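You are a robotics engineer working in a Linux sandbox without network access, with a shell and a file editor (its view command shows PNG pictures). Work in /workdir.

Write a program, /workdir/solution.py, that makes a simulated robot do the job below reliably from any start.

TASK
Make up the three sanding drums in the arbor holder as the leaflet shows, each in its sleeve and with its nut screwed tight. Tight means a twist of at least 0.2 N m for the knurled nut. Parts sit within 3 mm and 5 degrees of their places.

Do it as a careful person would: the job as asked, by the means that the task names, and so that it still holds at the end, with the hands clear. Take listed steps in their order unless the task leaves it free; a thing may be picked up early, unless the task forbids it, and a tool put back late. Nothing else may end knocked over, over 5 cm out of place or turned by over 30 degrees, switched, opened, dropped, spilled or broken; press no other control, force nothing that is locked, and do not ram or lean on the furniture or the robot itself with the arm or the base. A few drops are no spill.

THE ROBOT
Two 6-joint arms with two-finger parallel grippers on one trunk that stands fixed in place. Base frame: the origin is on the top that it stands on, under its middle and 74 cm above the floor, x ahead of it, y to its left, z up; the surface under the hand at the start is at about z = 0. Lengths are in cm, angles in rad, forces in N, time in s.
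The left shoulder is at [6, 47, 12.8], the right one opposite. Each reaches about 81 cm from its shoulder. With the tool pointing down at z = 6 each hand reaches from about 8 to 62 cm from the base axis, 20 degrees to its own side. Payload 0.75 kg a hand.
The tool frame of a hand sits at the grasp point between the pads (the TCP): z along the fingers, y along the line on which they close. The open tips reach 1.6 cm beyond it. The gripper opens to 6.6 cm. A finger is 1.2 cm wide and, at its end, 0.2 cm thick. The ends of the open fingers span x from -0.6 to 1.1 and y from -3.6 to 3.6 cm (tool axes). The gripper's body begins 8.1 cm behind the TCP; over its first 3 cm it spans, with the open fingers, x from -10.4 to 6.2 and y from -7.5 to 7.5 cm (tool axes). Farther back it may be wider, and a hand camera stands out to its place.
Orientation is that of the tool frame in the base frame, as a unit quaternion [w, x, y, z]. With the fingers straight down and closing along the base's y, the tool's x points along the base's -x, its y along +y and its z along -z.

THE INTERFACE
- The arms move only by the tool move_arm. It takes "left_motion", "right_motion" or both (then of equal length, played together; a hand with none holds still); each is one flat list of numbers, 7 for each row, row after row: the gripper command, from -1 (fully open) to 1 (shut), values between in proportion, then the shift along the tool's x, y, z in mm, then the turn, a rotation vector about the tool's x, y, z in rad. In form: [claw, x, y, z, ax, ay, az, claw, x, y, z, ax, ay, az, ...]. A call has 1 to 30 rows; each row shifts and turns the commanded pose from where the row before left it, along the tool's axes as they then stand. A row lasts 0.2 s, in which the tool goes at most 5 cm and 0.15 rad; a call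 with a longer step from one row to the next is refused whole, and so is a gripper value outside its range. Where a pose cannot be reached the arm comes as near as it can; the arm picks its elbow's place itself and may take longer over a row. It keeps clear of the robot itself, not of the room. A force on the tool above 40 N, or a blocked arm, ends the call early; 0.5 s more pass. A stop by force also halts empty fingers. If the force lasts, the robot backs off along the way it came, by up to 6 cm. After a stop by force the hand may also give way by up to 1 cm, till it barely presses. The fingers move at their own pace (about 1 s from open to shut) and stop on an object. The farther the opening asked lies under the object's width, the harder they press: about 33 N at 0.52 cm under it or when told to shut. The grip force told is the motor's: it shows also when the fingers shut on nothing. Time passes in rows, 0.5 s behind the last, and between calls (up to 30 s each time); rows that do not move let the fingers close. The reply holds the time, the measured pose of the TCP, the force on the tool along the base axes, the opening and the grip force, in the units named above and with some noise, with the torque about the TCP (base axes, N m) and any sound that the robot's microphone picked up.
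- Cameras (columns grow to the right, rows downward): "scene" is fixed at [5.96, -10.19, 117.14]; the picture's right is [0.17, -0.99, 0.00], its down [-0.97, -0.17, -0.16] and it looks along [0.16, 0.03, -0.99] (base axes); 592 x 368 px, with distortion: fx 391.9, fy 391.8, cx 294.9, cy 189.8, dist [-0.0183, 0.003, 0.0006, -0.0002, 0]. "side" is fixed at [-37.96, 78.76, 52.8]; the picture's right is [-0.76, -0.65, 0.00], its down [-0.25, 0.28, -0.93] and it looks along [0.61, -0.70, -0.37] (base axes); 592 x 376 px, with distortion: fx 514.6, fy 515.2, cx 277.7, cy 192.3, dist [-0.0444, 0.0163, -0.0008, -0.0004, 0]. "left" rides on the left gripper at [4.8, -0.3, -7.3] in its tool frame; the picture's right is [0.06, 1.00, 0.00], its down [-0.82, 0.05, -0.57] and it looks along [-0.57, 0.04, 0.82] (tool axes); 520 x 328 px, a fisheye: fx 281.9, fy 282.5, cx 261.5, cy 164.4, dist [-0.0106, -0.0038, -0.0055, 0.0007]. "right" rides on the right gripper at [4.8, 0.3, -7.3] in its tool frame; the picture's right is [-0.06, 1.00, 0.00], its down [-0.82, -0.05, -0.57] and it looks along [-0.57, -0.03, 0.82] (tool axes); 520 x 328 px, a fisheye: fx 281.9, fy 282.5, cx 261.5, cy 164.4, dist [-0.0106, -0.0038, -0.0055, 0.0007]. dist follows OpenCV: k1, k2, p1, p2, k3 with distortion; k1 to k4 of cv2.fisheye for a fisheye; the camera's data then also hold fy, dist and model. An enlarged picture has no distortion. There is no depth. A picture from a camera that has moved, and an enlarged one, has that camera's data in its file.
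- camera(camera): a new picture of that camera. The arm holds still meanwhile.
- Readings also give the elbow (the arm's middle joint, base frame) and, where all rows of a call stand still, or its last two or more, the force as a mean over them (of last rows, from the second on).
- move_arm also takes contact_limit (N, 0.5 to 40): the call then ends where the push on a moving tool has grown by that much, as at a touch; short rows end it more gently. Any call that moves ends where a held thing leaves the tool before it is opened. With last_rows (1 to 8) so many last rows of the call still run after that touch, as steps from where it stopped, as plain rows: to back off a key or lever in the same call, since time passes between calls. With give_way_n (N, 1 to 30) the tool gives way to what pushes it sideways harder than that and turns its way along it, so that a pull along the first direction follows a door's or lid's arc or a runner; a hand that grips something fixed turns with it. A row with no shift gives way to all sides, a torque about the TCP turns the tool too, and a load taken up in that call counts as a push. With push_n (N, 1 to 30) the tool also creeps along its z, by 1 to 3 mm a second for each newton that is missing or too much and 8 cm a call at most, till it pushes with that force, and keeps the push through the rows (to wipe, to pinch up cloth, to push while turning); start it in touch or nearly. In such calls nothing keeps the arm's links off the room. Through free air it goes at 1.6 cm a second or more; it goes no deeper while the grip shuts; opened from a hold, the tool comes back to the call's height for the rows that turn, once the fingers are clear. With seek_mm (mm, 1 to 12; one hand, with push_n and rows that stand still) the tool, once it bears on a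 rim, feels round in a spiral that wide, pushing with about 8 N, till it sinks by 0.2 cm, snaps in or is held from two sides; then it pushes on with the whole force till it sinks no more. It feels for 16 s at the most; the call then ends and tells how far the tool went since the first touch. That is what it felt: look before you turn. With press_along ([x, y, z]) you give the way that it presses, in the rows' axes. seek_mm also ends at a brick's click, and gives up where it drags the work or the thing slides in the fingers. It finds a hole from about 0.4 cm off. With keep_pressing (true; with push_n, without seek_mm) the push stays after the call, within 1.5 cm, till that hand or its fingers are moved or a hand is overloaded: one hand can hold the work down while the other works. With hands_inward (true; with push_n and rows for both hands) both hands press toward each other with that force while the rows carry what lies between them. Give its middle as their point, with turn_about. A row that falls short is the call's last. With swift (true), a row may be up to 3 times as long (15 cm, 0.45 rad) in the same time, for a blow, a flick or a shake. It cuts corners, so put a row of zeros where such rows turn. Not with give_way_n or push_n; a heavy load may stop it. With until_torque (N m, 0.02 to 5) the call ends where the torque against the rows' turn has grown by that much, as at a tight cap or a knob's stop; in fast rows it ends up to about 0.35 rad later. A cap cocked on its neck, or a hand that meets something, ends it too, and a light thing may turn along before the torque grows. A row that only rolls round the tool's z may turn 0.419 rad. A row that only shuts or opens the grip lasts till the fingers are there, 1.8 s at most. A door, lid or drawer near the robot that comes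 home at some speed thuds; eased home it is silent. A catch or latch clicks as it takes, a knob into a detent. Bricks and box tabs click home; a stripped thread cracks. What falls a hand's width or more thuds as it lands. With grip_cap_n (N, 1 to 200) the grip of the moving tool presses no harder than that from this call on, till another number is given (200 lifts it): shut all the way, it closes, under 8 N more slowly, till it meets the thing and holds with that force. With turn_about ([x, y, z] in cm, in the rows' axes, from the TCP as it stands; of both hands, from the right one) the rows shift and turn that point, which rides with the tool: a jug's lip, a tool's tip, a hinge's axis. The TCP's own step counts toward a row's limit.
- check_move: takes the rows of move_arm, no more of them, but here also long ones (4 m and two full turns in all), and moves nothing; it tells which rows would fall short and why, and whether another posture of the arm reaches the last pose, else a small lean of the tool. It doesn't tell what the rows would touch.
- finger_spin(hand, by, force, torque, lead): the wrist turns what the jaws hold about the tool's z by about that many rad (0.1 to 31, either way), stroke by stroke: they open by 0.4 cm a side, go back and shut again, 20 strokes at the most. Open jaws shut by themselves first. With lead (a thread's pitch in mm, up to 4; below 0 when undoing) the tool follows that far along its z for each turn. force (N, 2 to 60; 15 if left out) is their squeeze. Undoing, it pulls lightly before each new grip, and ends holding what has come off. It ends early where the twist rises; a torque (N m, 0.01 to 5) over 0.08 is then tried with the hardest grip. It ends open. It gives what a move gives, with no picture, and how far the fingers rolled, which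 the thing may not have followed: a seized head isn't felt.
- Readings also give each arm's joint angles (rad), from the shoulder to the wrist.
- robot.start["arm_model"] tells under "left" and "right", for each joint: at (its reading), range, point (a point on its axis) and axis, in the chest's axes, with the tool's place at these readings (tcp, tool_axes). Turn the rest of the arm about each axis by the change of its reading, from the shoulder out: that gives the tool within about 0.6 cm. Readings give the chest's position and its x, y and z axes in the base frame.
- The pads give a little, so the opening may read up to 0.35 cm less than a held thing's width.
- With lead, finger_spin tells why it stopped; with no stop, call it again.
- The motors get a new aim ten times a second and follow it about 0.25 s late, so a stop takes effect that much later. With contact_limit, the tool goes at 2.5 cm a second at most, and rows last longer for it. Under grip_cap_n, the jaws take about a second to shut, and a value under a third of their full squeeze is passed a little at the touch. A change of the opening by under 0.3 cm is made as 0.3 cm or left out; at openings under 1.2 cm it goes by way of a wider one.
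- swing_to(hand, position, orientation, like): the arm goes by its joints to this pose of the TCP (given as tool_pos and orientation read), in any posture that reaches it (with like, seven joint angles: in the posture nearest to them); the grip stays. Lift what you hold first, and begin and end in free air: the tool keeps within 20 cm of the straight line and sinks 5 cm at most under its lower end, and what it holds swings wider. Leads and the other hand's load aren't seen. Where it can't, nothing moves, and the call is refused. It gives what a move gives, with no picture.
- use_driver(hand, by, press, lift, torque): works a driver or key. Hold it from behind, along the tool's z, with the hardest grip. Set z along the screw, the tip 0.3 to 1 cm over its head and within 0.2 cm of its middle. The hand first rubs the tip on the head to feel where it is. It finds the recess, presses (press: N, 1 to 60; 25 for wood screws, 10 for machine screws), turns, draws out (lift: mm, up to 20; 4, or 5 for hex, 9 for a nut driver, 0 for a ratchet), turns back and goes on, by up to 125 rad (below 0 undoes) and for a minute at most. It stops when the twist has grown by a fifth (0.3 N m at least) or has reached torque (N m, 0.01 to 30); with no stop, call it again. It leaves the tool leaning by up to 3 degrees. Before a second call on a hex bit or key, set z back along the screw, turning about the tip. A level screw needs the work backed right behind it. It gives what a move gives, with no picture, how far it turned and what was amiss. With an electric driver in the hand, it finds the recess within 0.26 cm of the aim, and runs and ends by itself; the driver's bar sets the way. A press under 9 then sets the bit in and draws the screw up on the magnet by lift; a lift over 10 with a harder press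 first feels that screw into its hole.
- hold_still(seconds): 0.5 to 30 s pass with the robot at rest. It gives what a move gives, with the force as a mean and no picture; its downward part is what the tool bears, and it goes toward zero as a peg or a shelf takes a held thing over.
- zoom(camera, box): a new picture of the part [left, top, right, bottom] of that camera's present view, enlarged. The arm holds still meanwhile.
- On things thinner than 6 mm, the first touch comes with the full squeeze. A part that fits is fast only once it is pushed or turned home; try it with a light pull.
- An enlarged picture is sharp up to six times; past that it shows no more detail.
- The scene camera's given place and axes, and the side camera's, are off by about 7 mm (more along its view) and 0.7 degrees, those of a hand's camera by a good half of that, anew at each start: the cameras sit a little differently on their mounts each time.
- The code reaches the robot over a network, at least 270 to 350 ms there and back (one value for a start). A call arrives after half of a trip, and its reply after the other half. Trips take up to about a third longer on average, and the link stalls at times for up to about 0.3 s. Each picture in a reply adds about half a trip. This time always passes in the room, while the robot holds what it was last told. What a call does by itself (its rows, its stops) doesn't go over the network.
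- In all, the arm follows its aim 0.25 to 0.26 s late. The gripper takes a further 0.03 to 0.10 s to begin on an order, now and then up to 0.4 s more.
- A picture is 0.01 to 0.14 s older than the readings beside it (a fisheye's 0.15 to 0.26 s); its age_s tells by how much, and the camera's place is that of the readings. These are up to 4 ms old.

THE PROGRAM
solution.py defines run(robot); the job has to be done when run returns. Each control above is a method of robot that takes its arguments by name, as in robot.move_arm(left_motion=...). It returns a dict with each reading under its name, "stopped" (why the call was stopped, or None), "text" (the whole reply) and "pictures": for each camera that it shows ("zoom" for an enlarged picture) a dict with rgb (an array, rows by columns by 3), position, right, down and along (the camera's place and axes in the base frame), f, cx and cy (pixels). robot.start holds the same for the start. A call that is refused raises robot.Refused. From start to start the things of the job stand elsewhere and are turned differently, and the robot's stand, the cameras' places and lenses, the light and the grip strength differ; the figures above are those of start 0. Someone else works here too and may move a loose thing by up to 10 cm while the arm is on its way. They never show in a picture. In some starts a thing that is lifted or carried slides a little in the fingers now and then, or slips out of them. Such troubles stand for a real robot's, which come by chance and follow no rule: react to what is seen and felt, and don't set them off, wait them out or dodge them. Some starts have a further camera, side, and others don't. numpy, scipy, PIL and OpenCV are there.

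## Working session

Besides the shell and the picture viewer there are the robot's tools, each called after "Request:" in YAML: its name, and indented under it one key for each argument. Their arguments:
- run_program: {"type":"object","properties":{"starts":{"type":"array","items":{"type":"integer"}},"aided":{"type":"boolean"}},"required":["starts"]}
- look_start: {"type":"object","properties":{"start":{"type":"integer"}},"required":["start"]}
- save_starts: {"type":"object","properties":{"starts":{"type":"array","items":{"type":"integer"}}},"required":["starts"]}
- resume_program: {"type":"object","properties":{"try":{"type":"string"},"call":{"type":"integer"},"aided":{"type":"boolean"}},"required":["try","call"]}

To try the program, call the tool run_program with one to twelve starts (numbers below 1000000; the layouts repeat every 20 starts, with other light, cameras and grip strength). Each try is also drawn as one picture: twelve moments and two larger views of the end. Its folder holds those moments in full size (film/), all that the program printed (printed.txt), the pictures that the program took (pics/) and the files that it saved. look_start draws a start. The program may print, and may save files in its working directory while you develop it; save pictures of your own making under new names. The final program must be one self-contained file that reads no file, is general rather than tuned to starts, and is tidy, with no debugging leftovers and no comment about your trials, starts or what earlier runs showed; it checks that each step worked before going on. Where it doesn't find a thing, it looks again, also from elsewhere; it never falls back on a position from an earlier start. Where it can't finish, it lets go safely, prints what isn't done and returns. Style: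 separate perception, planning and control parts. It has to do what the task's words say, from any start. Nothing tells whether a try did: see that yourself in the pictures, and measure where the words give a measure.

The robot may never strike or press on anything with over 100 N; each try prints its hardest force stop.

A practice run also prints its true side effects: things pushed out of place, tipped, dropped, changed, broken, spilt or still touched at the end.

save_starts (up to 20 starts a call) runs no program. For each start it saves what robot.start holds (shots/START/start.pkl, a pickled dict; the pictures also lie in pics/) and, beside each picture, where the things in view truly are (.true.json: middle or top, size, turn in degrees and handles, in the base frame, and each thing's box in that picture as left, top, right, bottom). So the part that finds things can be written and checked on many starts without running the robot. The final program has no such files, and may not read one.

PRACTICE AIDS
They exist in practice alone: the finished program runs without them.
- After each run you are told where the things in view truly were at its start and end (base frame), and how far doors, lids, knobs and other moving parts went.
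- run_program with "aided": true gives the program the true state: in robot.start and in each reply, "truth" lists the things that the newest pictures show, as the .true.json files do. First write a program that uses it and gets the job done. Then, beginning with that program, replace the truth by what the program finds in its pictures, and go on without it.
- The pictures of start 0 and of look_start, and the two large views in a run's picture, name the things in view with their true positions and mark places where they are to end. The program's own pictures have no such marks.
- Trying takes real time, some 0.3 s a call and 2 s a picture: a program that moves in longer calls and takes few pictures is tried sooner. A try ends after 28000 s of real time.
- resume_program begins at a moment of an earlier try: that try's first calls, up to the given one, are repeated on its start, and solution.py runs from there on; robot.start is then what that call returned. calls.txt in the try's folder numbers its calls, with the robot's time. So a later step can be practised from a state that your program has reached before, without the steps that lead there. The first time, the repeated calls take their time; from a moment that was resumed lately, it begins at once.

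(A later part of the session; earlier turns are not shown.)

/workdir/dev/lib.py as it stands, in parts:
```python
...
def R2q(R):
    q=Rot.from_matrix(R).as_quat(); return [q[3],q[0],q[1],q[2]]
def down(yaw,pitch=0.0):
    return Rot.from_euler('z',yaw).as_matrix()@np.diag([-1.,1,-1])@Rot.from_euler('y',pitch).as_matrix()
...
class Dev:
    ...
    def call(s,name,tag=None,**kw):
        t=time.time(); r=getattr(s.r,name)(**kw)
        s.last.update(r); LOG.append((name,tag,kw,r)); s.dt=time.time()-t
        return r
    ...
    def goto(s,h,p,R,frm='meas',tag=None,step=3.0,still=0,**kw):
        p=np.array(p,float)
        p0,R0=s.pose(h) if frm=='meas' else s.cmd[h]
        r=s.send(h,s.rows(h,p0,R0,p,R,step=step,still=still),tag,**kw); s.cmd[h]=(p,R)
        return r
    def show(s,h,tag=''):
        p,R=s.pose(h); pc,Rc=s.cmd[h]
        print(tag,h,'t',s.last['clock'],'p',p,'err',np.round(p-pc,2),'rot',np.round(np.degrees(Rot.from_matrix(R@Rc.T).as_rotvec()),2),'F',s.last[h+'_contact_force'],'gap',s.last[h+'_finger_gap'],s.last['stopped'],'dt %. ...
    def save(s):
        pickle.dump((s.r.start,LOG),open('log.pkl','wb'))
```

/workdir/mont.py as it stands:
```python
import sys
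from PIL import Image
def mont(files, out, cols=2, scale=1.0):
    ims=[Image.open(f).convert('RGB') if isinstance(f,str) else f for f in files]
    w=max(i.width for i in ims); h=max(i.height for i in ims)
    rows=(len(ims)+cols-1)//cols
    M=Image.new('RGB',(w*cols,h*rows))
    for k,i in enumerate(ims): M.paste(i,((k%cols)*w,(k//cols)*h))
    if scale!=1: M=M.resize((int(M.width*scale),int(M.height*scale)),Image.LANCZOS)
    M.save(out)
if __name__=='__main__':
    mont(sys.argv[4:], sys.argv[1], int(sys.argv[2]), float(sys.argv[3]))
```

```bash
cd /workdir; d=runs/003_start0; cut -c1-260 $d/printed.txt; ls $d/pics | tr '\n' ' '; cat $d/calls.txt | head -8
```

```text
first left t 3.5 p [21.93  9.95 19.38] err [-0.07 -0.05 -0.62] rot [ 1.15 -0.23 -0.34] F [-0.9, 4.2, -2.1] gap 6.59 None dt 1.8
clock: 3.5
left_tool_pos: [21.93, 9.95, 19.38]
left_orientation: [0.002, 0.003, 1.0, 0.01]
left_contact_force: [-0.9, 4.2, -2.1]
left_wrist_torque: [-0.01, 0.01, -0.06]
left_finger_gap: 6.59
left_grip_force: 0.1
left_joint angles: [1.169, 0.162, 0.0, 1.478, -0.01, 1.517, 1.164]
left_elbow: [10.19, 37.11, 41.42]
right_tool_pos: [39.5, -46.96, 20.22]
right_orientation: [-0.01, -0.003, 1.0, -0.001]
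right_contact_force: [-0.5, 0.2, -1.1]
right_wrist_torque: [-0.01, -0.09, 0.0]
right_finger_gap: 6.59
right_grip_force: 0.1
right_joint angles: [0.002, -0.065, 0.0, 1.733, -0.002, 1.492, -0.007]
right_elbow: [10.01, -47.0, 43.09]
left joints allow a turn about the tool's z of: [4.189, -1.745]
chest position: [0.0, -0.01, 12.79]
chest axes: [[1.0, 0.0, 0.0], [0.0, 1.0, 0.0], [0.0, 0.0, 1.0]] []
still left t 4.5 p [21.97  9.85 19.38] err [-0.03 -0.15 -0.62] rot [ 1.15 -0.23 -0.34] F [-2.0, 4.8, -1.6] gap 6.59 None dt 0.5
still left t 5.6 p [21.98  9.83 19.39] err [-0.02 -0.17 -0.61] rot [ 1.15 -0.23 -0.34] F [-1.0, 5.3, -2.0] gap 6.59 None dt 0.5
still left t 6.7 p [21.98  9.82 19.4 ] err [-0.02 -0.18 -0.6 ] rot [ 1.03 -0.34 -0.23] F [-0.8, 4.3, -1.4] gap 6.59 None dt 0.8
x+1mm left t 7.7 p [21.98  9.8  19.41] err [-0.02 -0.2  -0.59] rot [ 1.03 -0.34 -0.23] F [0.8, 0.5, -0.8] gap 6.59 None dt 0.5
x+1mm left t 8.7 p [21.97  9.8  19.41] err [-0.03 -0.2  -0.59] rot [ 1.03 -0.34 -0.23] F [0.5, -1.3, 0.2] gap 6.59 None dt 0.5
x+1mm left t 9.8 p [21.9   9.77 19.4 ] err [-0.1  -0.23 -0.6 ] rot [ 1.03 -0.34 -0.23] F [0.6, 0.0, 1.3] gap 6.59 None dt 0.5
x+1mm left t 10.8 p [21.89  9.76 19.39] err [-0.11 -0.24 -0.61] rot [ 1.03 -0.34 -0.23] F [2.6, -3.0, 1.1] gap 6.59 None dt 0.5
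x+1mm left t 11.9 p [21.87  9.78 19.37] err [-0.13 -0.22 -0.63] rot [ 1.15 -0.34 -0.23] F [2.6, -3.6, 1.1] gap 6.59 None dt 0.8
x+1mm left t 12.9 p [21.76  9.81 19.29] err [-0.24 -0.19 -0.71] rot [ 1.15 -0.23 -0.23] F [1.8, -5.2, 0.4] gap 6.59 None dt 0.5
x+1mm left t 14.1 p [21.65  9.81 19.26] err [-0.35 -0.19 -0.74] rot [ 1.26 -0.23 -0.23] F [2.4, -3.5, 0.3] gap 6.59 None dt 0.6
x+1mm left t 15.1 p [21.62  9.81 19.26] err [-0.38 -0.19 -0.74] rot [ 1.26 -0.23 -0.23] F [1.3, -3.2, -0.1] gap 6.59 None dt 0.5
y+1mm left t 16.1 p [21.6   9.84 19.28] err [-0.4  -0.16 -0.72] rot [ 1.26 -0.23 -0.23] F [2.2, -5.7, 0.6] gap 6.59 None dt 0.7
y+1mm left t 17.2 p [21.53  9.97 19.26] err [-0.47 -0.03 -0.74] rot [ 1.38 -0.23 -0.23] F [2.7, -3.9, 1.7] gap 6.59 None dt 0.7
y+1mm left t 18.4 p [21.49 10.03 19.18] err [-0.51  0.03 -0.82] rot [ 1.38 -0.23 -0.23] F [1.4, -4.7, 1.2] gap 6.59 None dt 0.5
y+1mm left t 19.4 p [21.45 10.14 19.25] err [-0.55  0.14 -0.75] rot [ 1.38 -0.23 -0.23] F [1.5, -4.1, 1.3] gap 6.59 None dt 0.5
y+1mm left t 20.5 p [21.4  10.24 19.19] err [-0.6   0.24 -0.81] rot [ 1.26 -0.23 -0.23] F [2.3, -5.7, 1.8] gap 6.59 None dt 0.5
y+1mm left t 21.5 p [21.37 10.34 19.16] err [-0.63  0.34 -0.84] rot [ 1.38 -0.23 -0.23] F [1.8, -4.3, 0.7] gap 6.59 None dt 0.5
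y+1mm left t 22.6 p [21.33 10.4  19.23] err [-0.67  0.4  -0.77] rot [ 1.26 -0.23 -0.23] F [1.6, -4.3, 1.4] gap 6.59 None dt 0.8
y+1mm left t 23.6 p [21.24 10.58 19.18] err [-0.76  0.58 -0.82] rot [ 1.38 -0.23 -0.23] F [2.0, -5.6, 1.5] gap 6.59 None dt 0.5
z-1mm left t 24.7 p [21.24 10.63 19.17] err [-0.76  0.63 -0.83] rot [ 1.49 -0.11 -0.23] F [1.2, -3.0, 0.6] gap 6.59 None dt 0.5
z-1mm left t 25.8 p [21.2  10.71 19.19] err [-0.8   0.71 -0.81] rot [ 1.72  0.   -0.23] F [0.8, -0.8, -1.0] gap 6.59 None dt 0.5
z-1mm left t 26.8 p [21.21 10.72 19.21] err [-0.79  0.72 -0.79] rot [ 1.72  0.   -0.23] F [-0.2, -2.2, -0.2] gap 6.59 None dt 0.4
z-1mm left t 27.8 p [21.19 10.81 19.24] err [-0.81  0.81 -0.76] rot [ 1.95  0.   -0.23] F [-0.4, 0.3, -2.0] gap 6.59 None dt 0.9
z-1mm left t 28.9 p [21.18 10.81 19.43] err [-0.82  0.81 -0.57] rot [ 1.95  0.11 -0.23] F [-1.6, 0.3, -2.0] gap 6.59 None dt 0.5
z-1mm left t 29.9 p [21.19 10.8  19.46] err [-0.81  0.8  -0.54] rot [ 1.95  0.11 -0.23] F [-0.8, 0.3, -2.2] gap 6.59 None dt 0.5
z-1mm left t 30.9 p [21.19 10.83 19.5 ] err [-0.81  0.83 -0.5 ] rot [ 1.95  0.   -0.23] F [-0.4, 1.1, -2.7] gap 6.59 None dt 0.5
z-1mm left t 32.0 p [21.19 10.84 19.53] err [-0.81  0.84 -0.47] rot [ 1.95  0.11 -0.23] F [-0.9, -0.1, -1.3] gap 6.59 None dt 0.5
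taken
view left t 34.1 p [22.36  2.28 16.98] err [0.36 0.28 0.98] rot [-0.34 -0.69  0.11] F [-2.0, 5.5, -2.2] gap 6.59 None dt 0.8
view left t 37.8 p [21.95  1.6  16.31] err [-0.05 -0.4   0.31] rot [-0.67 -0.37  0.93] F [-0.4, 1.7, 1.1] gap 6.59 None dt 1.3
view left t 40.3 p [21.88  6.29 11.16] err [-0.12 -0.21 -0.84] rot [ 0.86  0.24 -0.47] F [2.0, -5.2, -0.2] gap 6.59 None dt 0.7
view left t 43.0 p [14.4  12.23 14.37] err [0.4  0.23 0.37] rot [-0.41  0.   -0.63] F [1.4, -3.6, 0.8] gap 6.59 None dt 0.8
view left t 46.2 p [13.73 12.19 14.29] err [-0.27  0.19  0.29] rot [-0.3  -0.42  0.28] F [0.4, 0.6, 0.8] gap 6.59 None dt 1.1
view left t 49.1 p [24.94 19.62 11.82] err [-0.06 -0.38 -0.18] rot [-0.08  0.41  0.3 ] F [1.0, -3.5, 0.4] gap 6.59 None dt 0.9
{'stopped': None, 'text': "left hand would fall short: row 1 (row 1: the arm would meet the robot's body; short by 9.1 cm and 0.0 rad; no clear posture reaches the last pose from here; it does with the tool turned by [-0.175, 0.192, 0.0] rad about the base axe
000_left.json 000_left.png 000_right.json 000_right.png 000_scene.json 000_scene.png 000_side.json 000_side.png 035_left.json 035_left.png 037_left.json 037_left.png 038_zoom.json 038_zoom.png 041_left.json 041_left.png 042_zoom.json 042_zoom.png 044_left.json 044_left.png 045_zoom.json 045_zoom.png 048_left.json 048_left.png 049_zoom.json 049_zoom.png 051_left.json 051_left.png 052_zoom.json 052_zoom.png 055_left.json 055_left.png 056_zoom.json 056_zoom.png 1 3.5 s move_arm
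2 4.5 s move_arm
3 5.6 s move_arm
4 6.7 s move_arm
5 7.7 s move_arm
6 8.7 s move_arm
7 9.8 s move_arm
8 10.8 s move_arm
```

```bash
cd /workdir; d=runs/003_start0/pics; python3 mont.py /tmp/a.png 4 0.95 $d/037* $d/038* $d/041* $d/042* 2>/dev/null; python3 mont.py /tmp/a.png 4 0.95 $(ls $d/0[3-5][0-9]_*.png | tail -12)
```

```text
(no output)
```

View /tmp/a.png

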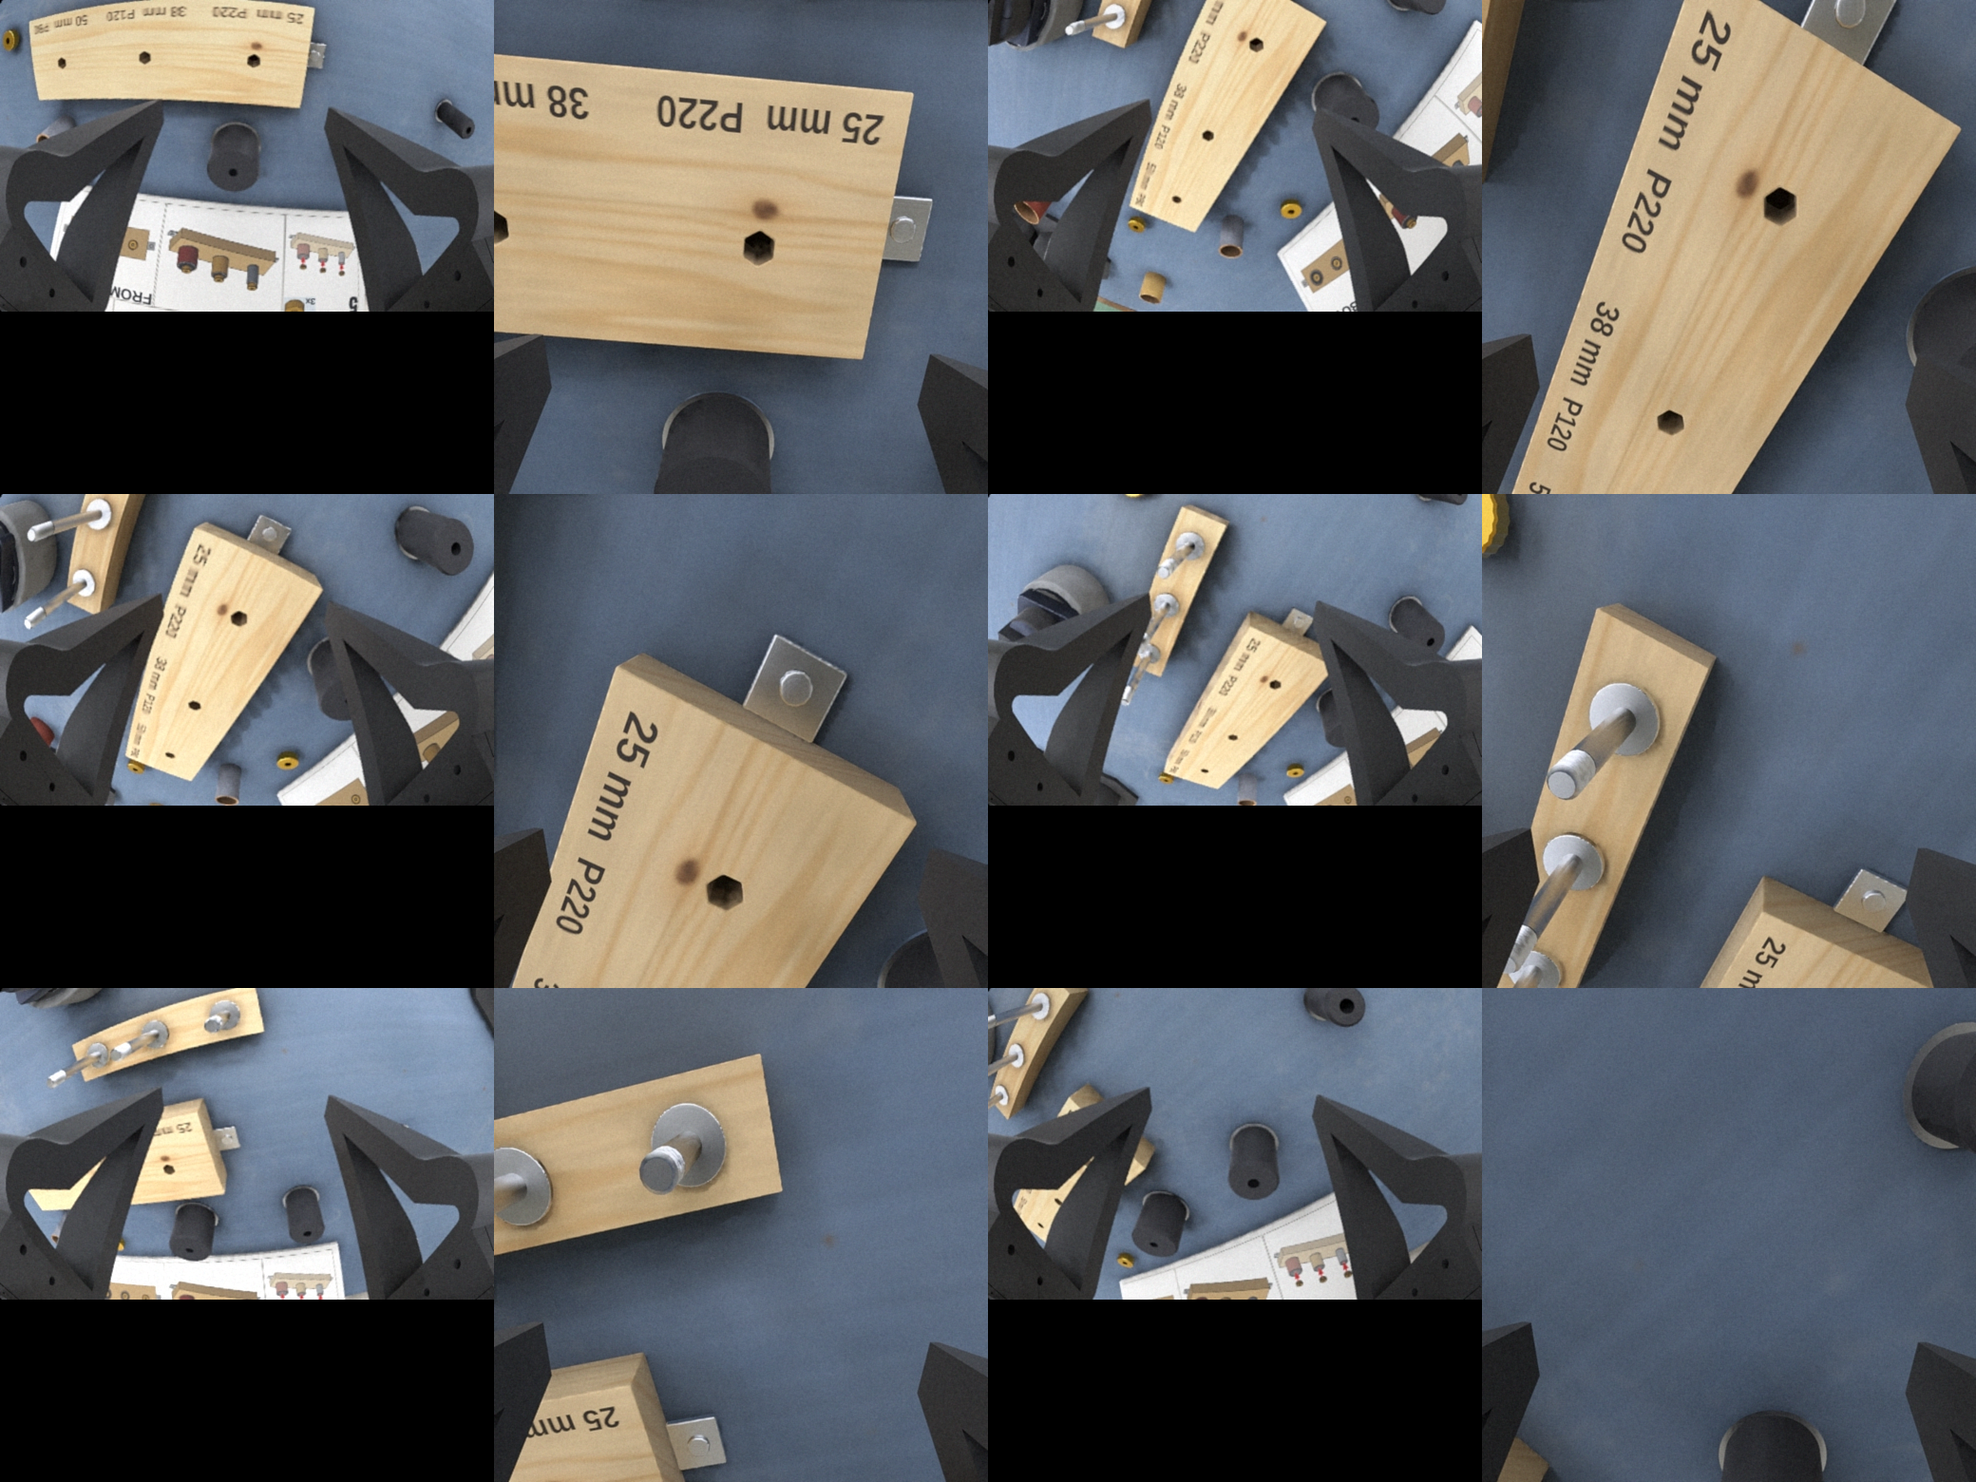

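```bash
cd /workdir; cat > dev/cam.py <<'EOF'
import numpy as np, cv2, json, pickle
from PIL import Image
from scipy.spatial.transform import Rotation as Rot
from scipy.optimize import least_squares
class Cam:
    def __init__(s,p):
        s.p=p; s.rgb=p.get('rgb'); s.t=np.array(p['position'],float)
        s.R=Rot.from_matrix(np.array([p['right'],p['down'],p['along']],float).T).as_matrix()
        s.fx=p['f']; s.fy=p.get('fy',p['f']); s.c=np.array([p['cx'],p['cy']]); s.dist=p.get('dist'); s.model=p.get('model')
    def pix(s,X):
        X=np.atleast_2d(X)
        if s.model=='fisheye':
            r=np.hypot(X[:,0],X[:,1])+1e-12; th=np.arctan2(r,X[:,2]); k=s.dist; t2=th*th
            m=X[:,:2]*(th*(1+t2*(k[0]+t2*(k[1]+t2*(k[2]+t2*k[3]))))/r)[:,None]
        else:
            m=X[:,:2]/X[:,2:]
            if s.model=='radial':
                k1,k2,p1,p2,k3=s.dist; x,y=m.T; r2=x*x+y*y; g=1+r2*(k1+r2*(k2+r2*k3))
                m=np.stack([x*g+2*p1*x*y+p2*(r2+2*x*x),y*g+p1*(r2+2*y*y)+2*p2*x*y],1)
        return m*[s.fx,s.fy]+s.c
    def proj(s,P,R=None,t=None):
        R=s.R if R is None else R; t=s.t if t is None else t
        return s.pix((np.atleast_2d(P)-t)@R)
    def rays(s,uv):
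        uv=np.atleast_2d(uv).astype(float); m=(uv-s.c)/[s.fx,s.fy]
        if s.model=='fisheye':
            rd=np.hypot(*m.T)+1e-12; th=rd.copy(); k=s.dist
            for _ in range(8):
                t2=th*th; th=rd/(1+t2*(k[0]+t2*(k[1]+t2*(k[2]+t2*k[3]))))
            return np.c_[m*(np.sin(th)/rd)[:,None],np.cos(th)]
        x=m.copy()
        for _ in range(6): x+=(uv-s.pix(np.c_[x,np.ones(len(x))]))/[s.fx,s.fy]
        d=np.c_[x,np.ones(len(x))]; return d/np.linalg.norm(d,axis=1)[:,None]
    def onz(s,uv,z):
        d=s.rays(uv)@s.R.T; return s.t+d*((z-s.t[2])/d[:,2])[:,None]
def load(f):
    p=json.load(open(f[:-4]+'.json')); p['rgb']=np.array(Image.open(f).convert('RGB')); return Cam(p)
EOF
cat runs/003_start0/pics/037_left.json; echo; cat runs/003_start0/pics/038_zoom.json; echo; cat runs/003_start0/pics/042_zoom.json; echo
cd dev; python3 - <<'EOF'
from cam import *
np.set_printoptions(precision=2,suppress=True)
c=load('../runs/002_start0/pics/006_zoom.png')
pts=np.array([[212,54],[648,128],[625,272],[186,194],[270,125],[419,151],[568,176]])/1.2
print(c.onz(pts,3.0))
c=load('../runs/002_start0/pics/007_zoom.png')
pts=(np.array([[807,96],[1337,187],[1319,311],[783,215],[876,168],[1059,200],[1242,232]])-[710.4,0])/1.2
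print(c.onz(pts,2.6))
EOF
```

```text
{"position": [17.49, 1.96, 24.23], "right": [-0.0596, 0.9982, -0.0095], "down": [0.8099, 0.0539, 0.5841], "along": [0.5836, 0.0271, -0.8117], "f": 281.9, "cx": 261.5, "cy": 164.4, "fy": 282.5, "dist": [-0.0106, -0.0038, -0.0055, 0.0007], "model": "fisheye", "age_s": 0.238}
{"position": [17.49, 1.95, 24.23], "right": [-0.0595, 0.9982, -0.0098], "down": [0.8099, 0.0541, 0.5842], "along": [0.5837, 0.0269, -0.8116], "f": 621.5, "cx": 264.0, "cy": 491.7, "age_s": 0.234}
{"position": [19.82, 6.01, 23.53], "right": [0.904, 0.4275, 0.0001], "down": [0.346, -0.7317, 0.5873], "along": [0.2511, -0.5309, -0.8094], "f": 621.5, "cx": 264.0, "cy": 491.7, "age_s": 0.233}
[[ 27.88   7.28   3.  ]
 [ 27.88 -20.59   3.  ]
 [ 18.68 -20.55   3.  ]
 [ 18.84   7.19   3.  ]
 [ 24.03   2.83   3.  ]
 [ 23.99  -6.68   3.  ]
 [ 24.02 -16.12   3.  ]]
[[13.7  13.75  2.6 ]
 [13.72 -2.14  2.6 ]
 [10.07 -2.27  2.6 ]
 [10.14 13.74  2.6 ]
 [11.96 11.32  2.6 ]
 [11.95  5.84  2.6 ]
 [11.95  0.37  2.6 ]]
```

```bash
cd /workdir/dev; cat > fit.py <<'EOF'
from cam import *
from scipy.ndimage import map_coordinates, gaussian_filter
def box_edges(lo,hi,eye,step=0.3,sil=True):
    """points, tangents, outward dirs of silhouette edges"""
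    lo=np.array(lo,float);hi=np.array(hi,float);P=[];T=[];O=[];ID=[]
    for ax in range(3):
        a,b=[i for i in range(3) if i!=ax]
        for sa in (0,1):
            for sb in (0,1):
                va=eye[a]>hi[a] if sa else eye[a]<lo[a]
                vb=eye[b]>hi[b] if sb else eye[b]<lo[b]
                if va==vb: continue
                n=max(2,int((hi[ax]-lo[ax])/step)); u=np.zeros((n,3)); u[:,ax]=(np.arange(n)+.5)/n; u[:,a]=sa; u[:,b]=sb
                t=np.zeros(3);t[ax]=1; o=np.zeros(3); o[a]=2*sa-1; o[b]=2*sb-1
                ID.append(u); T.append(np.tile(t,(n,1))); O.append(np.tile(o,(n,1)))
    u=np.vstack(ID); return u,np.vstack(T),np.vstack(O)
def hexpts(n=3):
    u=[];T=[];O=[]
    for k in range(6):
        a=np.radians(30+60*k); o=np.array([np.cos(a),np.sin(a),0]); t=np.array([-o[1],o[0],0])
        for s in np.linspace(-.3,.3,n): u.append(o+t*s);T.append(t);O.append(o)
    return np.array(u),np.array(T),np.array(O)
def search(c,R,t,P,T,O,img,w,sign,thr,valid=None):
    X=(P-t)@R; uv=c.pix(X); d=c.proj(P+T*.01,R,t)-uv; n=np.c_[-d[:,1],d[:,0]]; n/=np.linalg.norm(n,axis=1)[:,None]+1e-12
    n*=np.sign(np.sum(n*(c.proj(P+O*.01,R,t)-uv),1))[:,None]
    s=np.arange(-w-2,w+2.01,.5); S=uv[:,None]+s[None,:,None]*n[:,None]
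    v=map_coordinates(img,[S[...,1],S[...,0]],order=1,cval=np.nan)
    g=np.nan_to_num(sign*(v[:,4:]-v[:,:-4]),nan=-1); ss=s[2:-2]
    k=np.argmax(g[:,1:-1],1)+1; i=np.arange(len(P)); a,b,cc=g[i,k-1],g[i,k],g[i,k+1]
    off=ss[k]+.5*np.clip(.5*(a-cc)/(a-2*b+cc-1e-9),-1,1)
    q=uv+n*off[:,None]
    ok=(b>thr)&(X[:,2]>1)&(a>0)&(cc>0)
    if valid is not None: ok&=valid(q,n)
    return q,n,ok
def feats(c):
    f=gaussian_filter(c.rgb.astype(float),(0.7,0.7,0)); return f[...,0]-f[...,2],f.mean(2),(f[...,0]-f[...,2])/(f[...,0]+f[...,2]+10)
def samp(img,q): return map_coordinates(img,[q[:,1],q[:,0]],order=1,cval=np.nan)
DIM=dict(a=5.2,b=3.8,L=14.0,H=3.0,hx=0.5)
def holder_pts(dim,u,uh):
    lo=np.array([-dim['a'],-dim['L'],0]);hi=np.array([dim['b'],dim['L'],dim['H']])
    return np.vstack([lo+u*(hi-lo)]+[uh*dim['hx']+[0,y,dim['H']] for y in (-9.5,0,9.5)])
def fit_holder(c,R,t,dim=DIM,ws=(30,20,12,8,5,3,2),holes=True):
    rb,lum,ch=feats(c); k=c.fx/282
    for w in ws:
        u,T,O=box_edges([-dim['a'],-dim['L'],0],[dim['b'],dim['L'],dim['H']],t); uh,Th,Oh=hexpts()
        P=holder_pts(dim,u,uh); m=len(u)
        q,n,ok=search(c,R,t,P[:m],T,O,lum,w*k,-1,15,lambda q,n:(samp(ch,q-3*n)>.1)&(samp(ch,q+3*n)<-.06))
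        q2,n2,ok2=search(c,R,t,P[m:],np.tile(Th,(3,1)),np.tile(Oh,(3,1)),lum,min(w,4)*k,1,20,lambda q,n:(samp(ch,q+3*n)>.1))
        if w>5 or not holes: ok2[:]=False
        q=np.vstack([q,q2]);n=np.vstack([n,n2]);ok=np.r_[ok,ok2]
        R0,t0=R,t
        def res(x): return np.r_[np.sum((c.proj(P[ok],R0@Rot.from_rotvec(x[:3]).as_matrix(),t0+x[3:])-q[ok])*n[ok],1),x[:3]*10,x[3:]*.5]
        r=least_squares(res,np.zeros(6),loss='cauchy',f_scale=max(.5,w*k/5))
        R=R0@Rot.from_rotvec(r.x[:3]).as_matrix(); t=t0+r.x[3:]
    return R,t,dict(u=u,uh=uh,q=q,n=n,ok=ok,P=P,rms=np.median(abs(r.fun[:-6])))
def draw(c,R,t,o,sc=1):
    im=cv2.resize(c.rgb,None,fx=sc,fy=sc)
    for p,k in zip(c.proj(o['P'],R,t),o['ok']): cv2.circle(im,tuple(int(v) for v in (p+.5)*sc),1,(0,255,0) if k else (255,0,0),-1)
    return Image.fromarray(im)
EOF
cat > ba1.py <<'EOF'
from fit import *
import sys,glob; sys.path.insert(0,'..'); from mont import mont
np.set_printoptions(precision=3,suppress=True)
H0=np.array([22.5,-6.0,0]); V=[]; ims=[]
fs=sorted(glob.glob('../runs/003_start0/pics/0[3-5]*.png'))[1:-2]
for f in fs:
    c=load(f)
    if c.model=='fisheye': R,t,o=fit_holder(c,c.R,c.t-H0)
    else: R,t,o=fit_holder(c,R,t,ws=(5,3,2))
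    print(f[-12:],np.degrees(Rot.from_matrix(R@c.R.T).as_rotvec()),t+H0-c.t,o['ok'].sum(),o['rms']); V.append((c,R,t,o)); ims.append(draw(c,R,t,o).crop((0,0,520,400)))
mont(ims,'/tmp/a.png',4,.9)
keys=list(DIM); G=[V[i:i+2] for i in range(0,len(V),2)]
def res(x):
    dim=dict(zip(keys,x)); out=[]
    for g,y in zip(G,x[5:].reshape(-1,6)):
        R=g[0][1]@Rot.from_rotvec(y[:3]).as_matrix(); t=g[0][2]+y[3:]
        for c,_,_,o in g:
            ok=o['ok']; out.append(np.sum((c.proj(holder_pts(dim,o['u'],o['uh'])[ok],R,t)-o['q'][ok])*o['n'][ok],1))
    return np.concatenate(out)
r=least_squares(res,np.r_[list(DIM.values()),np.zeros(6*len(G))],loss='cauchy',f_scale=.5); print(dict(zip(keys,r.x)),np.median(abs(r.fun)))
EOF
python3 ba1.py
```

```text
037_left.png [-0.23   4.125  0.91 ] [0.569 0.985 1.014] 229 0.16556182571858136
038_zoom.png [-0.06   4.859  0.978] [0.809 0.835 1.171] 134 0.17419580761748216
041_left.png [-0.335  3.876  1.055] [0.63  0.982 0.785] 260 0.11897490280684563
042_zoom.png [-0.271  8.959  1.014] [2.567 0.995 0.871] 163 0.12635054032384174
044_left.png [-0.364  4.972  1.819] [0.835 0.917 0.837] 265 0.11270507315342865
045_zoom.png [-1.015  4.916  1.632] [0.782 1.149 0.79 ] 91 0.4287449435073537
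048_left.png [-0.127  4.756  1.753] [0.889 0.887 0.86 ] 280 0.11627657089216537
049_zoom.png [-0.378  3.913  1.651] [0.495 1.044 0.663] 33 0.07379049687346578
051_left.png [0.297 5.344 1.798] [0.966 0.873 1.342] 128 0.16048208436998887
052_zoom.png [-0.671  4.478  1.361] [0.612 1.282 1.066] 24 0.07319642599242618
{'a': np.float64(5.094491752741074), 'b': np.float64(3.8992533940659646), 'L': np.float64(14.002263931237747), 'H': np.float64(3.147880916353351), 'hx': np.float64(0.5350348676566816)} 0.2177062105937351
```

View /tmp/a.png

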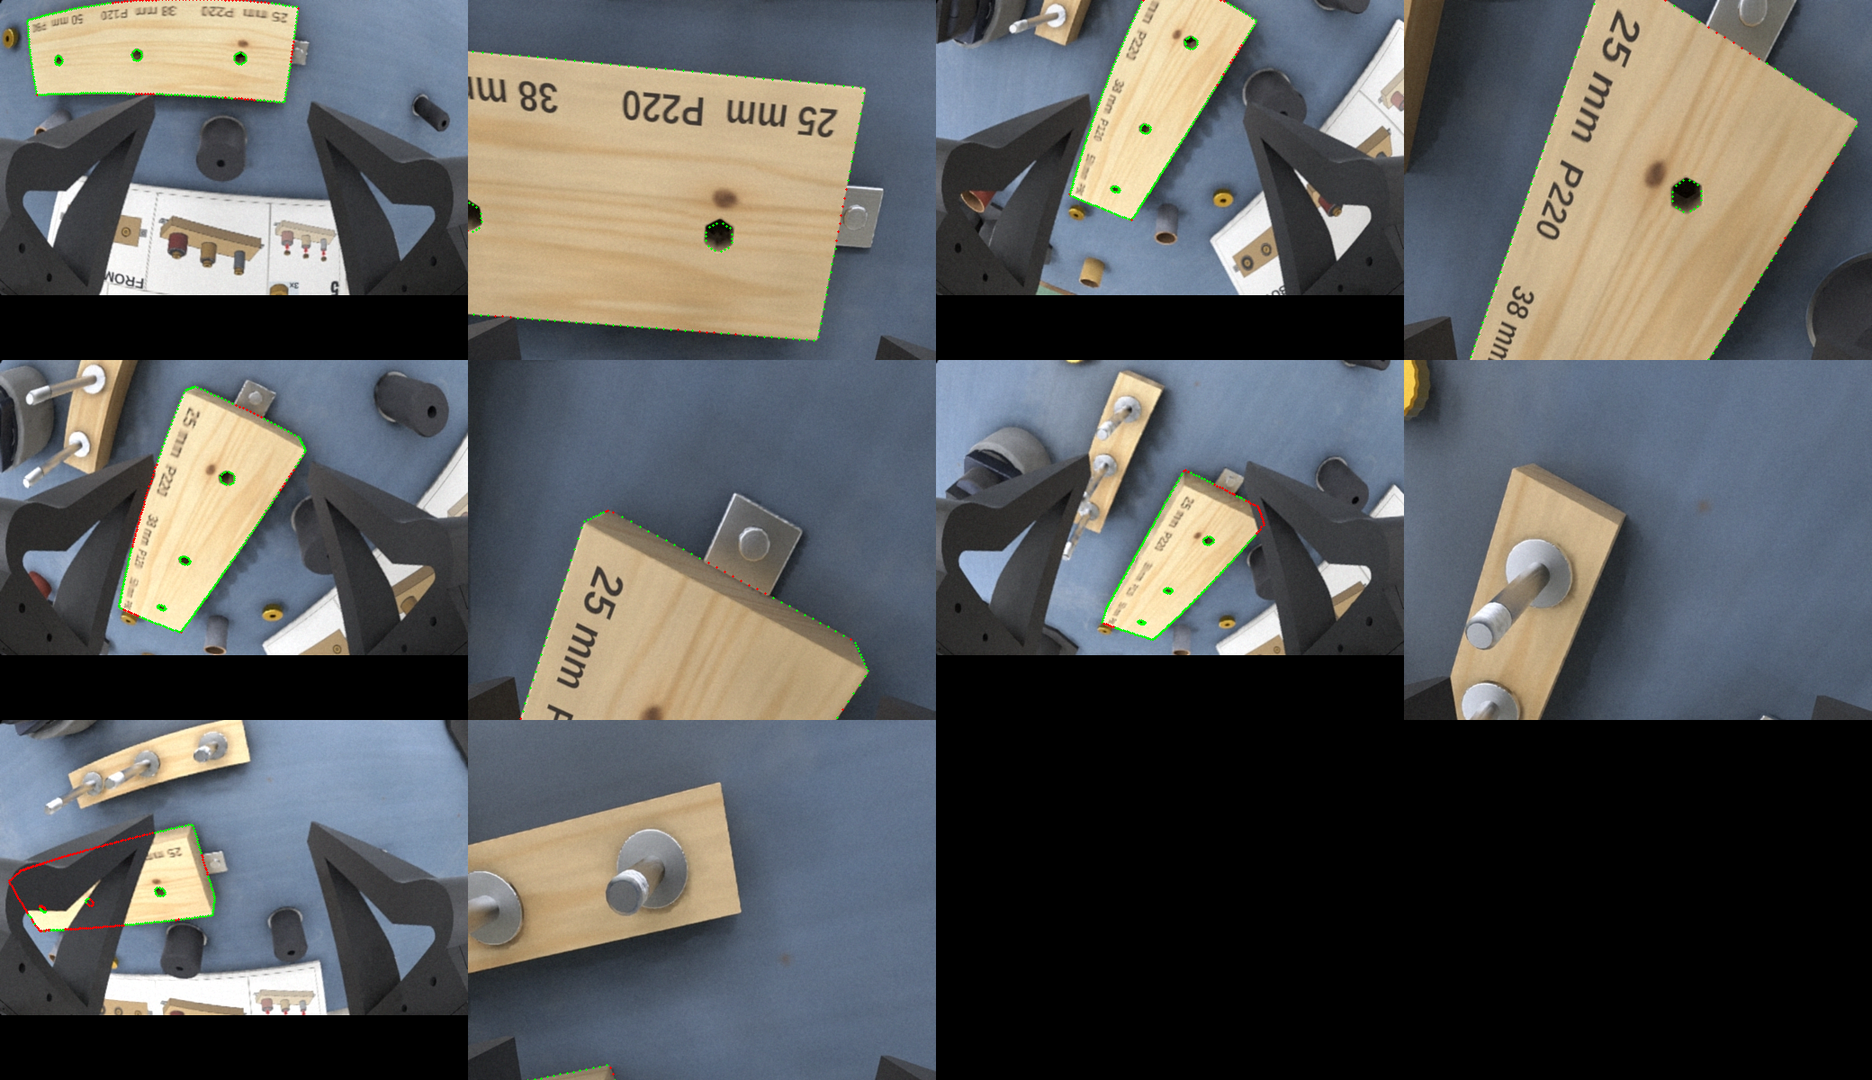

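```bash
cd /workdir; cat > dev/kin.py <<'EOF'
import numpy as np, math
from scipy.spatial.transform import Rotation as Rot
def Rx(a): c,s=math.cos(a),math.sin(a); return np.array([[1,0,0],[0,c,-s],[0,s,c]])
def Ry(a): c,s=math.cos(a),math.sin(a); return np.array([[c,0,s],[0,1,0],[-s,0,c]])
def Rz(a): c,s=math.cos(a),math.sin(a); return np.array([[c,-s,0],[s,c,0],[0,0,1]])
RT=np.array([[0,0,1.],[0,1,0],[-1,0,0]])
SH={'left':np.array([6,47,12.8]),'right':np.array([6,-47,12.8])}
SG={'left':np.array([-1,1,1,-1,1,-1.]),'right':np.ones(6)}
UP=np.array([5.955,0,30.]);FA=30.;HA=19.98
def getq(r,h): return np.array(r[h+'_joint angles'])[[0,1,3,4,5,6]]*SG[h]
def fk(h,q):
    A=Rz(q[0]); e=SH[h]+A@Ry(q[1])@UP; B=A@Ry(q[1]+q[2]-math.pi/2); R=B@Rx(q[3])@Ry(q[4])@Rx(q[5])@RT
    return e+B[:,0]*FA+R[:,2]*HA,R
def ik(h,p,R):
    w=p-R[:,2]*HA-SH[h]; q1=math.atan2(w[1],w[0]); r=math.hypot(w[0],w[1]); D=math.hypot(r,w[2]); U=np.linalg.norm(UP)
    if D>U+FA: return None
    a=math.atan2(r,w[2])-math.acos((U*U+D*D-FA*FA)/(2*U*D)); q2=a-math.atan2(UP[0],UP[2])
    q3=math.atan2(r-U*math.sin(a),w[2]-U*math.cos(a))-q2
    M=(Rz(q1)@Ry(q2+q3-math.pi/2)).T@R@RT.T
    return np.array([q1,q2,q3,math.atan2(M[1,0],-M[2,0]),math.acos(np.clip(M[0,0],-1,1)),math.atan2(M[0,1],M[0,2])])
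EOF
cat > dev/e2.py <<'EOF'
def run(robot):
    d=Dev(robot); rng=np.random.default_rng(1)
    ar=[t for t in robot.start['truth'] if t['name']=='arbor']
    H=np.array([ar[0]['centre'][0]+12,np.mean([a['centre'][1] for a in ar])-12.5,0])
    for h in ('left','right'):
        d.goto(h,[30,(1 if h=='left' else -1)*42,24],down(0),frm='cmd')
    for h in ('left','right'):
        n=0; sg=1 if h=='left' else -1
        while n<32:
            yaw=-sg*rng.uniform(-0.3,2.4); z=rng.uniform(13,24)
            tgt=H+[0,sg*rng.uniform(-4,8),3]
            R=Rot.from_rotvec(np.r_[rng.normal(0,.1,2),0]).as_matrix()@down(yaw)
            look=R@np.array([-math.sin(.42),0,math.cos(.42)])
            cam=tgt-look*(z+7.3-3)/-look[2]; p=cam-R@[4.8,0,-7.3]
            q=ik(h,p,R)
            if q is None or q[2]<.55 or abs(q[5])>2.6 or np.hypot(p[0],p[1])<15 or (p-10*R[:,0])[0]>H[0]+17: continue
            if n%4==3:
                r=d.call('swing_to',hand=h,position=list(map(float,p)),orientation=list(map(float,R2q(R)))); d.cmd[h]=(p,R)
            else: d.goto(h,p,R,frm='cmd')
            r=d.call('camera',tag=(h,p,R),camera=h); d.show(h,n)
            print('   dq',np.round(1000*(getq(r,h)-q)),'q',np.round(q,2))
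            n+=1
        d.goto(h,[30,sg*42,24],down(0),frm='cmd')
    d.save()
EOF
cat dev/lib.py dev/kin.py dev/e2.py > solution.py
```

```text
(no output)
```

Request:
run_program:
  starts: [0,5,9]
  aided: true

```text
start 0: the program crashed; ended at 7 s after 4 calls; force stops 0; side effects: none; picture: runs/004_start0/film.png
truly, at the start (base frame, cm): arbor middle [10.5, 12.0, 5.0], turned -90.0 degrees; small rubber drum middle [25.3, 27.2, 2.7], turned 121.0 degrees; small sanding sleeve middle [31.2, -18.9, 2.5], turned 125.0 degrees; arbor middle [10.5, 6.5, 5.0], turned -73.0 degrees; medium rubber drum middle [31.8, 15.5, 2.7], turned -100.0 degrees; medium sanding sleeve middle [25.6, -42.7, 2.5], turned -9.0 degrees; arbor middle [10.5, 1.0, 5.0], turned -56.0 degrees; large rubber drum middle [32.5, 2.4, 2.7], turned 78.0 degrees; large sanding sleeve middle [0.7, -31.4, 2.5], turned 122.0 degrees; knurled nut middle [3.7, 14.9, 0.7], turned -139.0 degrees; knurled nut middle [36.1, -12.2, 0.7], turned 58.0 degrees; knurled nut middle [19.0, -26.4, 0.7], turned 21.0 degrees
truly, at the end (base frame, cm): arbor middle [10.5, 12.0, 5.0], turned -90.0 degrees; small rubber drum middle [25.3, 27.2, 2.7], turned 121.0 degrees; small sanding sleeve middle [31.2, -18.9, 2.5], turned 125.0 degrees; arbor middle [10.5, 6.5, 5.0], turned -73.0 degrees; medium rubber drum middle [31.8, 15.5, 2.7], turned -100.0 degrees; medium sanding sleeve middle [25.6, -42.7, 2.5], turned -9.0 degrees; arbor middle [10.5, 1.0, 5.0], turned -56.0 degrees; large rubber drum middle [32.5, 2.4, 2.7], turned 78.0 degrees; large sanding sleeve middle [0.7, -31.4, 2.5], turned 122.0 degrees; knurled nut middle [3.7, 14.9, 0.7], turned -139.0 degrees;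 knurled nut middle [36.1, -12.2, 0.7], turned 58.0 degrees; knurled nut middle [19.0, -26.4, 0.7], turned 21.0 degrees; leaflet middle [50.5, -1.2, 13.3], turned -92.0 degrees
0 left t 6.7 p [20.74  1.68 23.05] err [ 0.15 -0.05 -0.84] rot [ 1.4  -0.82  0.62] F [-1.9, 5.0, -4.0] gap 6.59 None dt 1.1
Traceback (most recent call last):
  File "solution.py", line 81, in run
    print('   dq',np.round(1000*(getq(r,h)-q)),'q',np.round(q,2))
                                 ~~~~^^^^^
  File "solution.py", line 50, in getq
    def getq(r,h): return np.array(r[h+'_joint angles'])[[0,1,3,4,5,6]]*SG[h]
                                   ~^^^^^^^^^^^^^^^^^^^
KeyError: 'left_joint angles'

start 5: the program crashed; ended at 7 s after 4 calls; force stops 0; side effects: none; picture: runs/004_start5/film.png
truly, at the start (base frame, cm): arbor middle [10.5, 22.0, 5.0], turned -90.0 degrees; small rubber drum middle [9.9, 30.8, 2.7], turned -27.0 degrees; small sanding sleeve middle [33.1, -4.3, 2.5], turned 14.0 degrees; arbor middle [10.5, 16.5, 5.0], turned -73.0 degrees; medium rubber drum middle [30.4, 25.0, 2.7], turned -165.0 degrees; medium sanding sleeve middle [7.2, -8.3, 2.5], turned -84.0 degrees; arbor middle [10.5, 11.0, 5.0], turned -56.0 degrees; large rubber drum middle [34.9, 12.6, 2.7], turned -67.0 degrees; large sanding sleeve middle [11.6, 0.8, 2.5], turned 143.0 degrees; knurled nut middle [16.4, 27.5, 0.7], turned -37.0 degrees; knurled nut middle [27.5, -14.5, 0.7], turned -32.0 degrees; knurled nut middle [25.3, -23.8, 0.7], turned 42.0 degrees
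truly, at the end (base frame, cm): arbor middle [10.5, 22.0, 5.0], turned -90.0 degrees; small rubber drum middle [9.9, 30.8, 2.7], turned -27.0 degrees; small sanding sleeve middle [33.1, -4.3, 2.5], turned 14.0 degrees; arbor middle [10.5, 16.5, 5.0], turned -73.0 degrees; medium rubber drum middle [30.4, 25.0, 2.7], turned -165.0 degrees; medium sanding sleeve middle [7.2, -8.3, 2.5], turned -84.0 degrees; arbor middle [10.5, 11.0, 5.0], turned -56.0 degrees; large rubber drum middle [34.9, 12.6, 2.7], turned -67.0 degrees; large sanding sleeve middle [11.6, 0.8, 2.5], turned 143.0 degrees; knurled nut middle [16.4, 27.5, 0.7], turned -37.0 degrees; knurled nut middle [27.5, -14.5, 0.7], turned -32.0 degrees; knurled nut middle [25.3, -23.8, 0.7], turned 42.0 degrees; leaflet middle [51.0, -3.7, 13.3], turned -89.0 degrees
0 left t 6.0 p [20.47 12.1  23.4 ] err [-0.12  0.37 -0.49] rot [ 1.28 -0.34  0.6 ] F [-2.0, 3.9, -1.4] gap 6.59 None dt 1.1
Traceback (most recent call last):
  File "solution.py", line 81, in run
    print('   dq',np.round(1000*(getq(r,h)-q)),'q',np.round(q,2))
                                 ~~~~^^^^^
  File "solution.py", line 50, in getq
    def getq(r,h): return np.array(r[h+'_joint angles'])[[0,1,3,4,5,6]]*SG[h]
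                                   ~^^^^^^^^^^^^^^^^^^^
KeyError: 'left_joint angles'

start 9: the program crashed; ended at 9 s after 4 calls; force stops 0; side effects: none; picture: runs/004_start9/film.png
truly, at the start (base frame, cm): arbor middle [20.5, 27.0, 5.0], turned -90.0 degrees; small rubber drum middle [42.5, 32.6, 2.7], turned 113.0 degrees; small sanding sleeve middle [27.3, -13.0, 2.5], turned 18.0 degrees; arbor middle [20.5, 21.5, 5.0], turned -73.0 degrees; medium rubber drum middle [25.6, 39.3, 2.7], turned 72.0 degrees; medium sanding sleeve middle [33.3, -31.7, 2.5], turned -51.0 degrees; arbor middle [20.5, 16.0, 5.0], turned -56.0 degrees; large rubber drum middle [44.4, 6.5, 2.7], turned 151.0 degrees; large sanding sleeve middle [36.1, -18.8, 2.5], turned 154.0 degrees; knurled nut middle [24.2, -22.3, 0.7], turned 41.0 degrees; knurled nut middle [16.0, -12.1, 0.7], turned -99.0 degrees; knurled nut middle [20.2, 9.8, 0.7], turned 16.0 degrees; leaflet middle [60.4, 7.2, 13.3], turned -87.0 degrees
truly, at the end (base frame, cm): arbor middle [20.5, 27.0, 5.0], turned -90.0 degrees; small rubber drum middle [42.5, 32.6, 2.7], turned 113.0 degrees; small sanding sleeve middle [27.3, -13.0, 2.5], turned 18.0 degrees; arbor middle [20.5, 21.5, 5.0], turned -73.0 degrees; medium rubber drum middle [25.6, 39.3, 2.7], turned 72.0 degrees; medium sanding sleeve middle [33.3, -31.7, 2.5], turned -51.0 degrees; arbor middle [20.5, 16.0, 5.0], turned -56.0 degrees; large rubber drum middle [44.4, 6.5, 2.7], turned 151.0 degrees; large sanding sleeve middle [36.1, -18.8, 2.5], turned 154.0 degrees; knurled nut middle [24.2, -22.3, 0.7], turned 41.0 degrees; knurled nut middle [16.0, -12.1, 0.7], turned -99.0 degrees; knurled nut middle [20.2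, 9.8, 0.7], turned 16.0 degrees; leaflet middle [60.4, 7.2, 13.3], turned -87.0 degrees; locker door middle [27.0, -81.2, 3.7], turned -93.0 degrees
0 left t 7.8 p [30.58 16.98 23.63] err [-0.01  0.25 -0.26] rot [0.96 0.01 0.94] F [-3.5, 3.7, -2.8] gap 6.59 None dt 1.1
Traceback (most recent call last):
  File "solution.py", line 81, in run
    print('   dq',np.round(1000*(getq(r,h)-q)),'q',np.round(q,2))
                                 ~~~~^^^^^
  File "solution.py", line 50, in getq
    def getq(r,h): return np.array(r[h+'_joint angles'])[[0,1,3,4,5,6]]*SG[h]
                                   ~^^^^^^^^^^^^^^^^^^^
KeyError: 'left_joint angles'
```

```bash
cd /workdir; ls runs; grep dq runs/004_start0/printed.txt
```

```text
002_start0
003_start0
004_start0
004_start5
004_start9
    print('   dq',np.round(1000*(getq(r,h)-q)),'q',np.round(q,2))
```

```bash
cd /workdir; python3 - <<'EOF'
s=open('dev/e2.py').read()
s=s.replace("r=d.call('camera',tag=(h,p,R),camera=h); d.show(h,n)","r=d.call('hold_still',seconds=0.5); d.call('camera',tag=(h,p,R),camera=h)")
open('dev/e2.py','w').write(s)
EOF
cat dev/lib.py dev/kin.py dev/e2.py > solution.py
```

```text
(no output)
```

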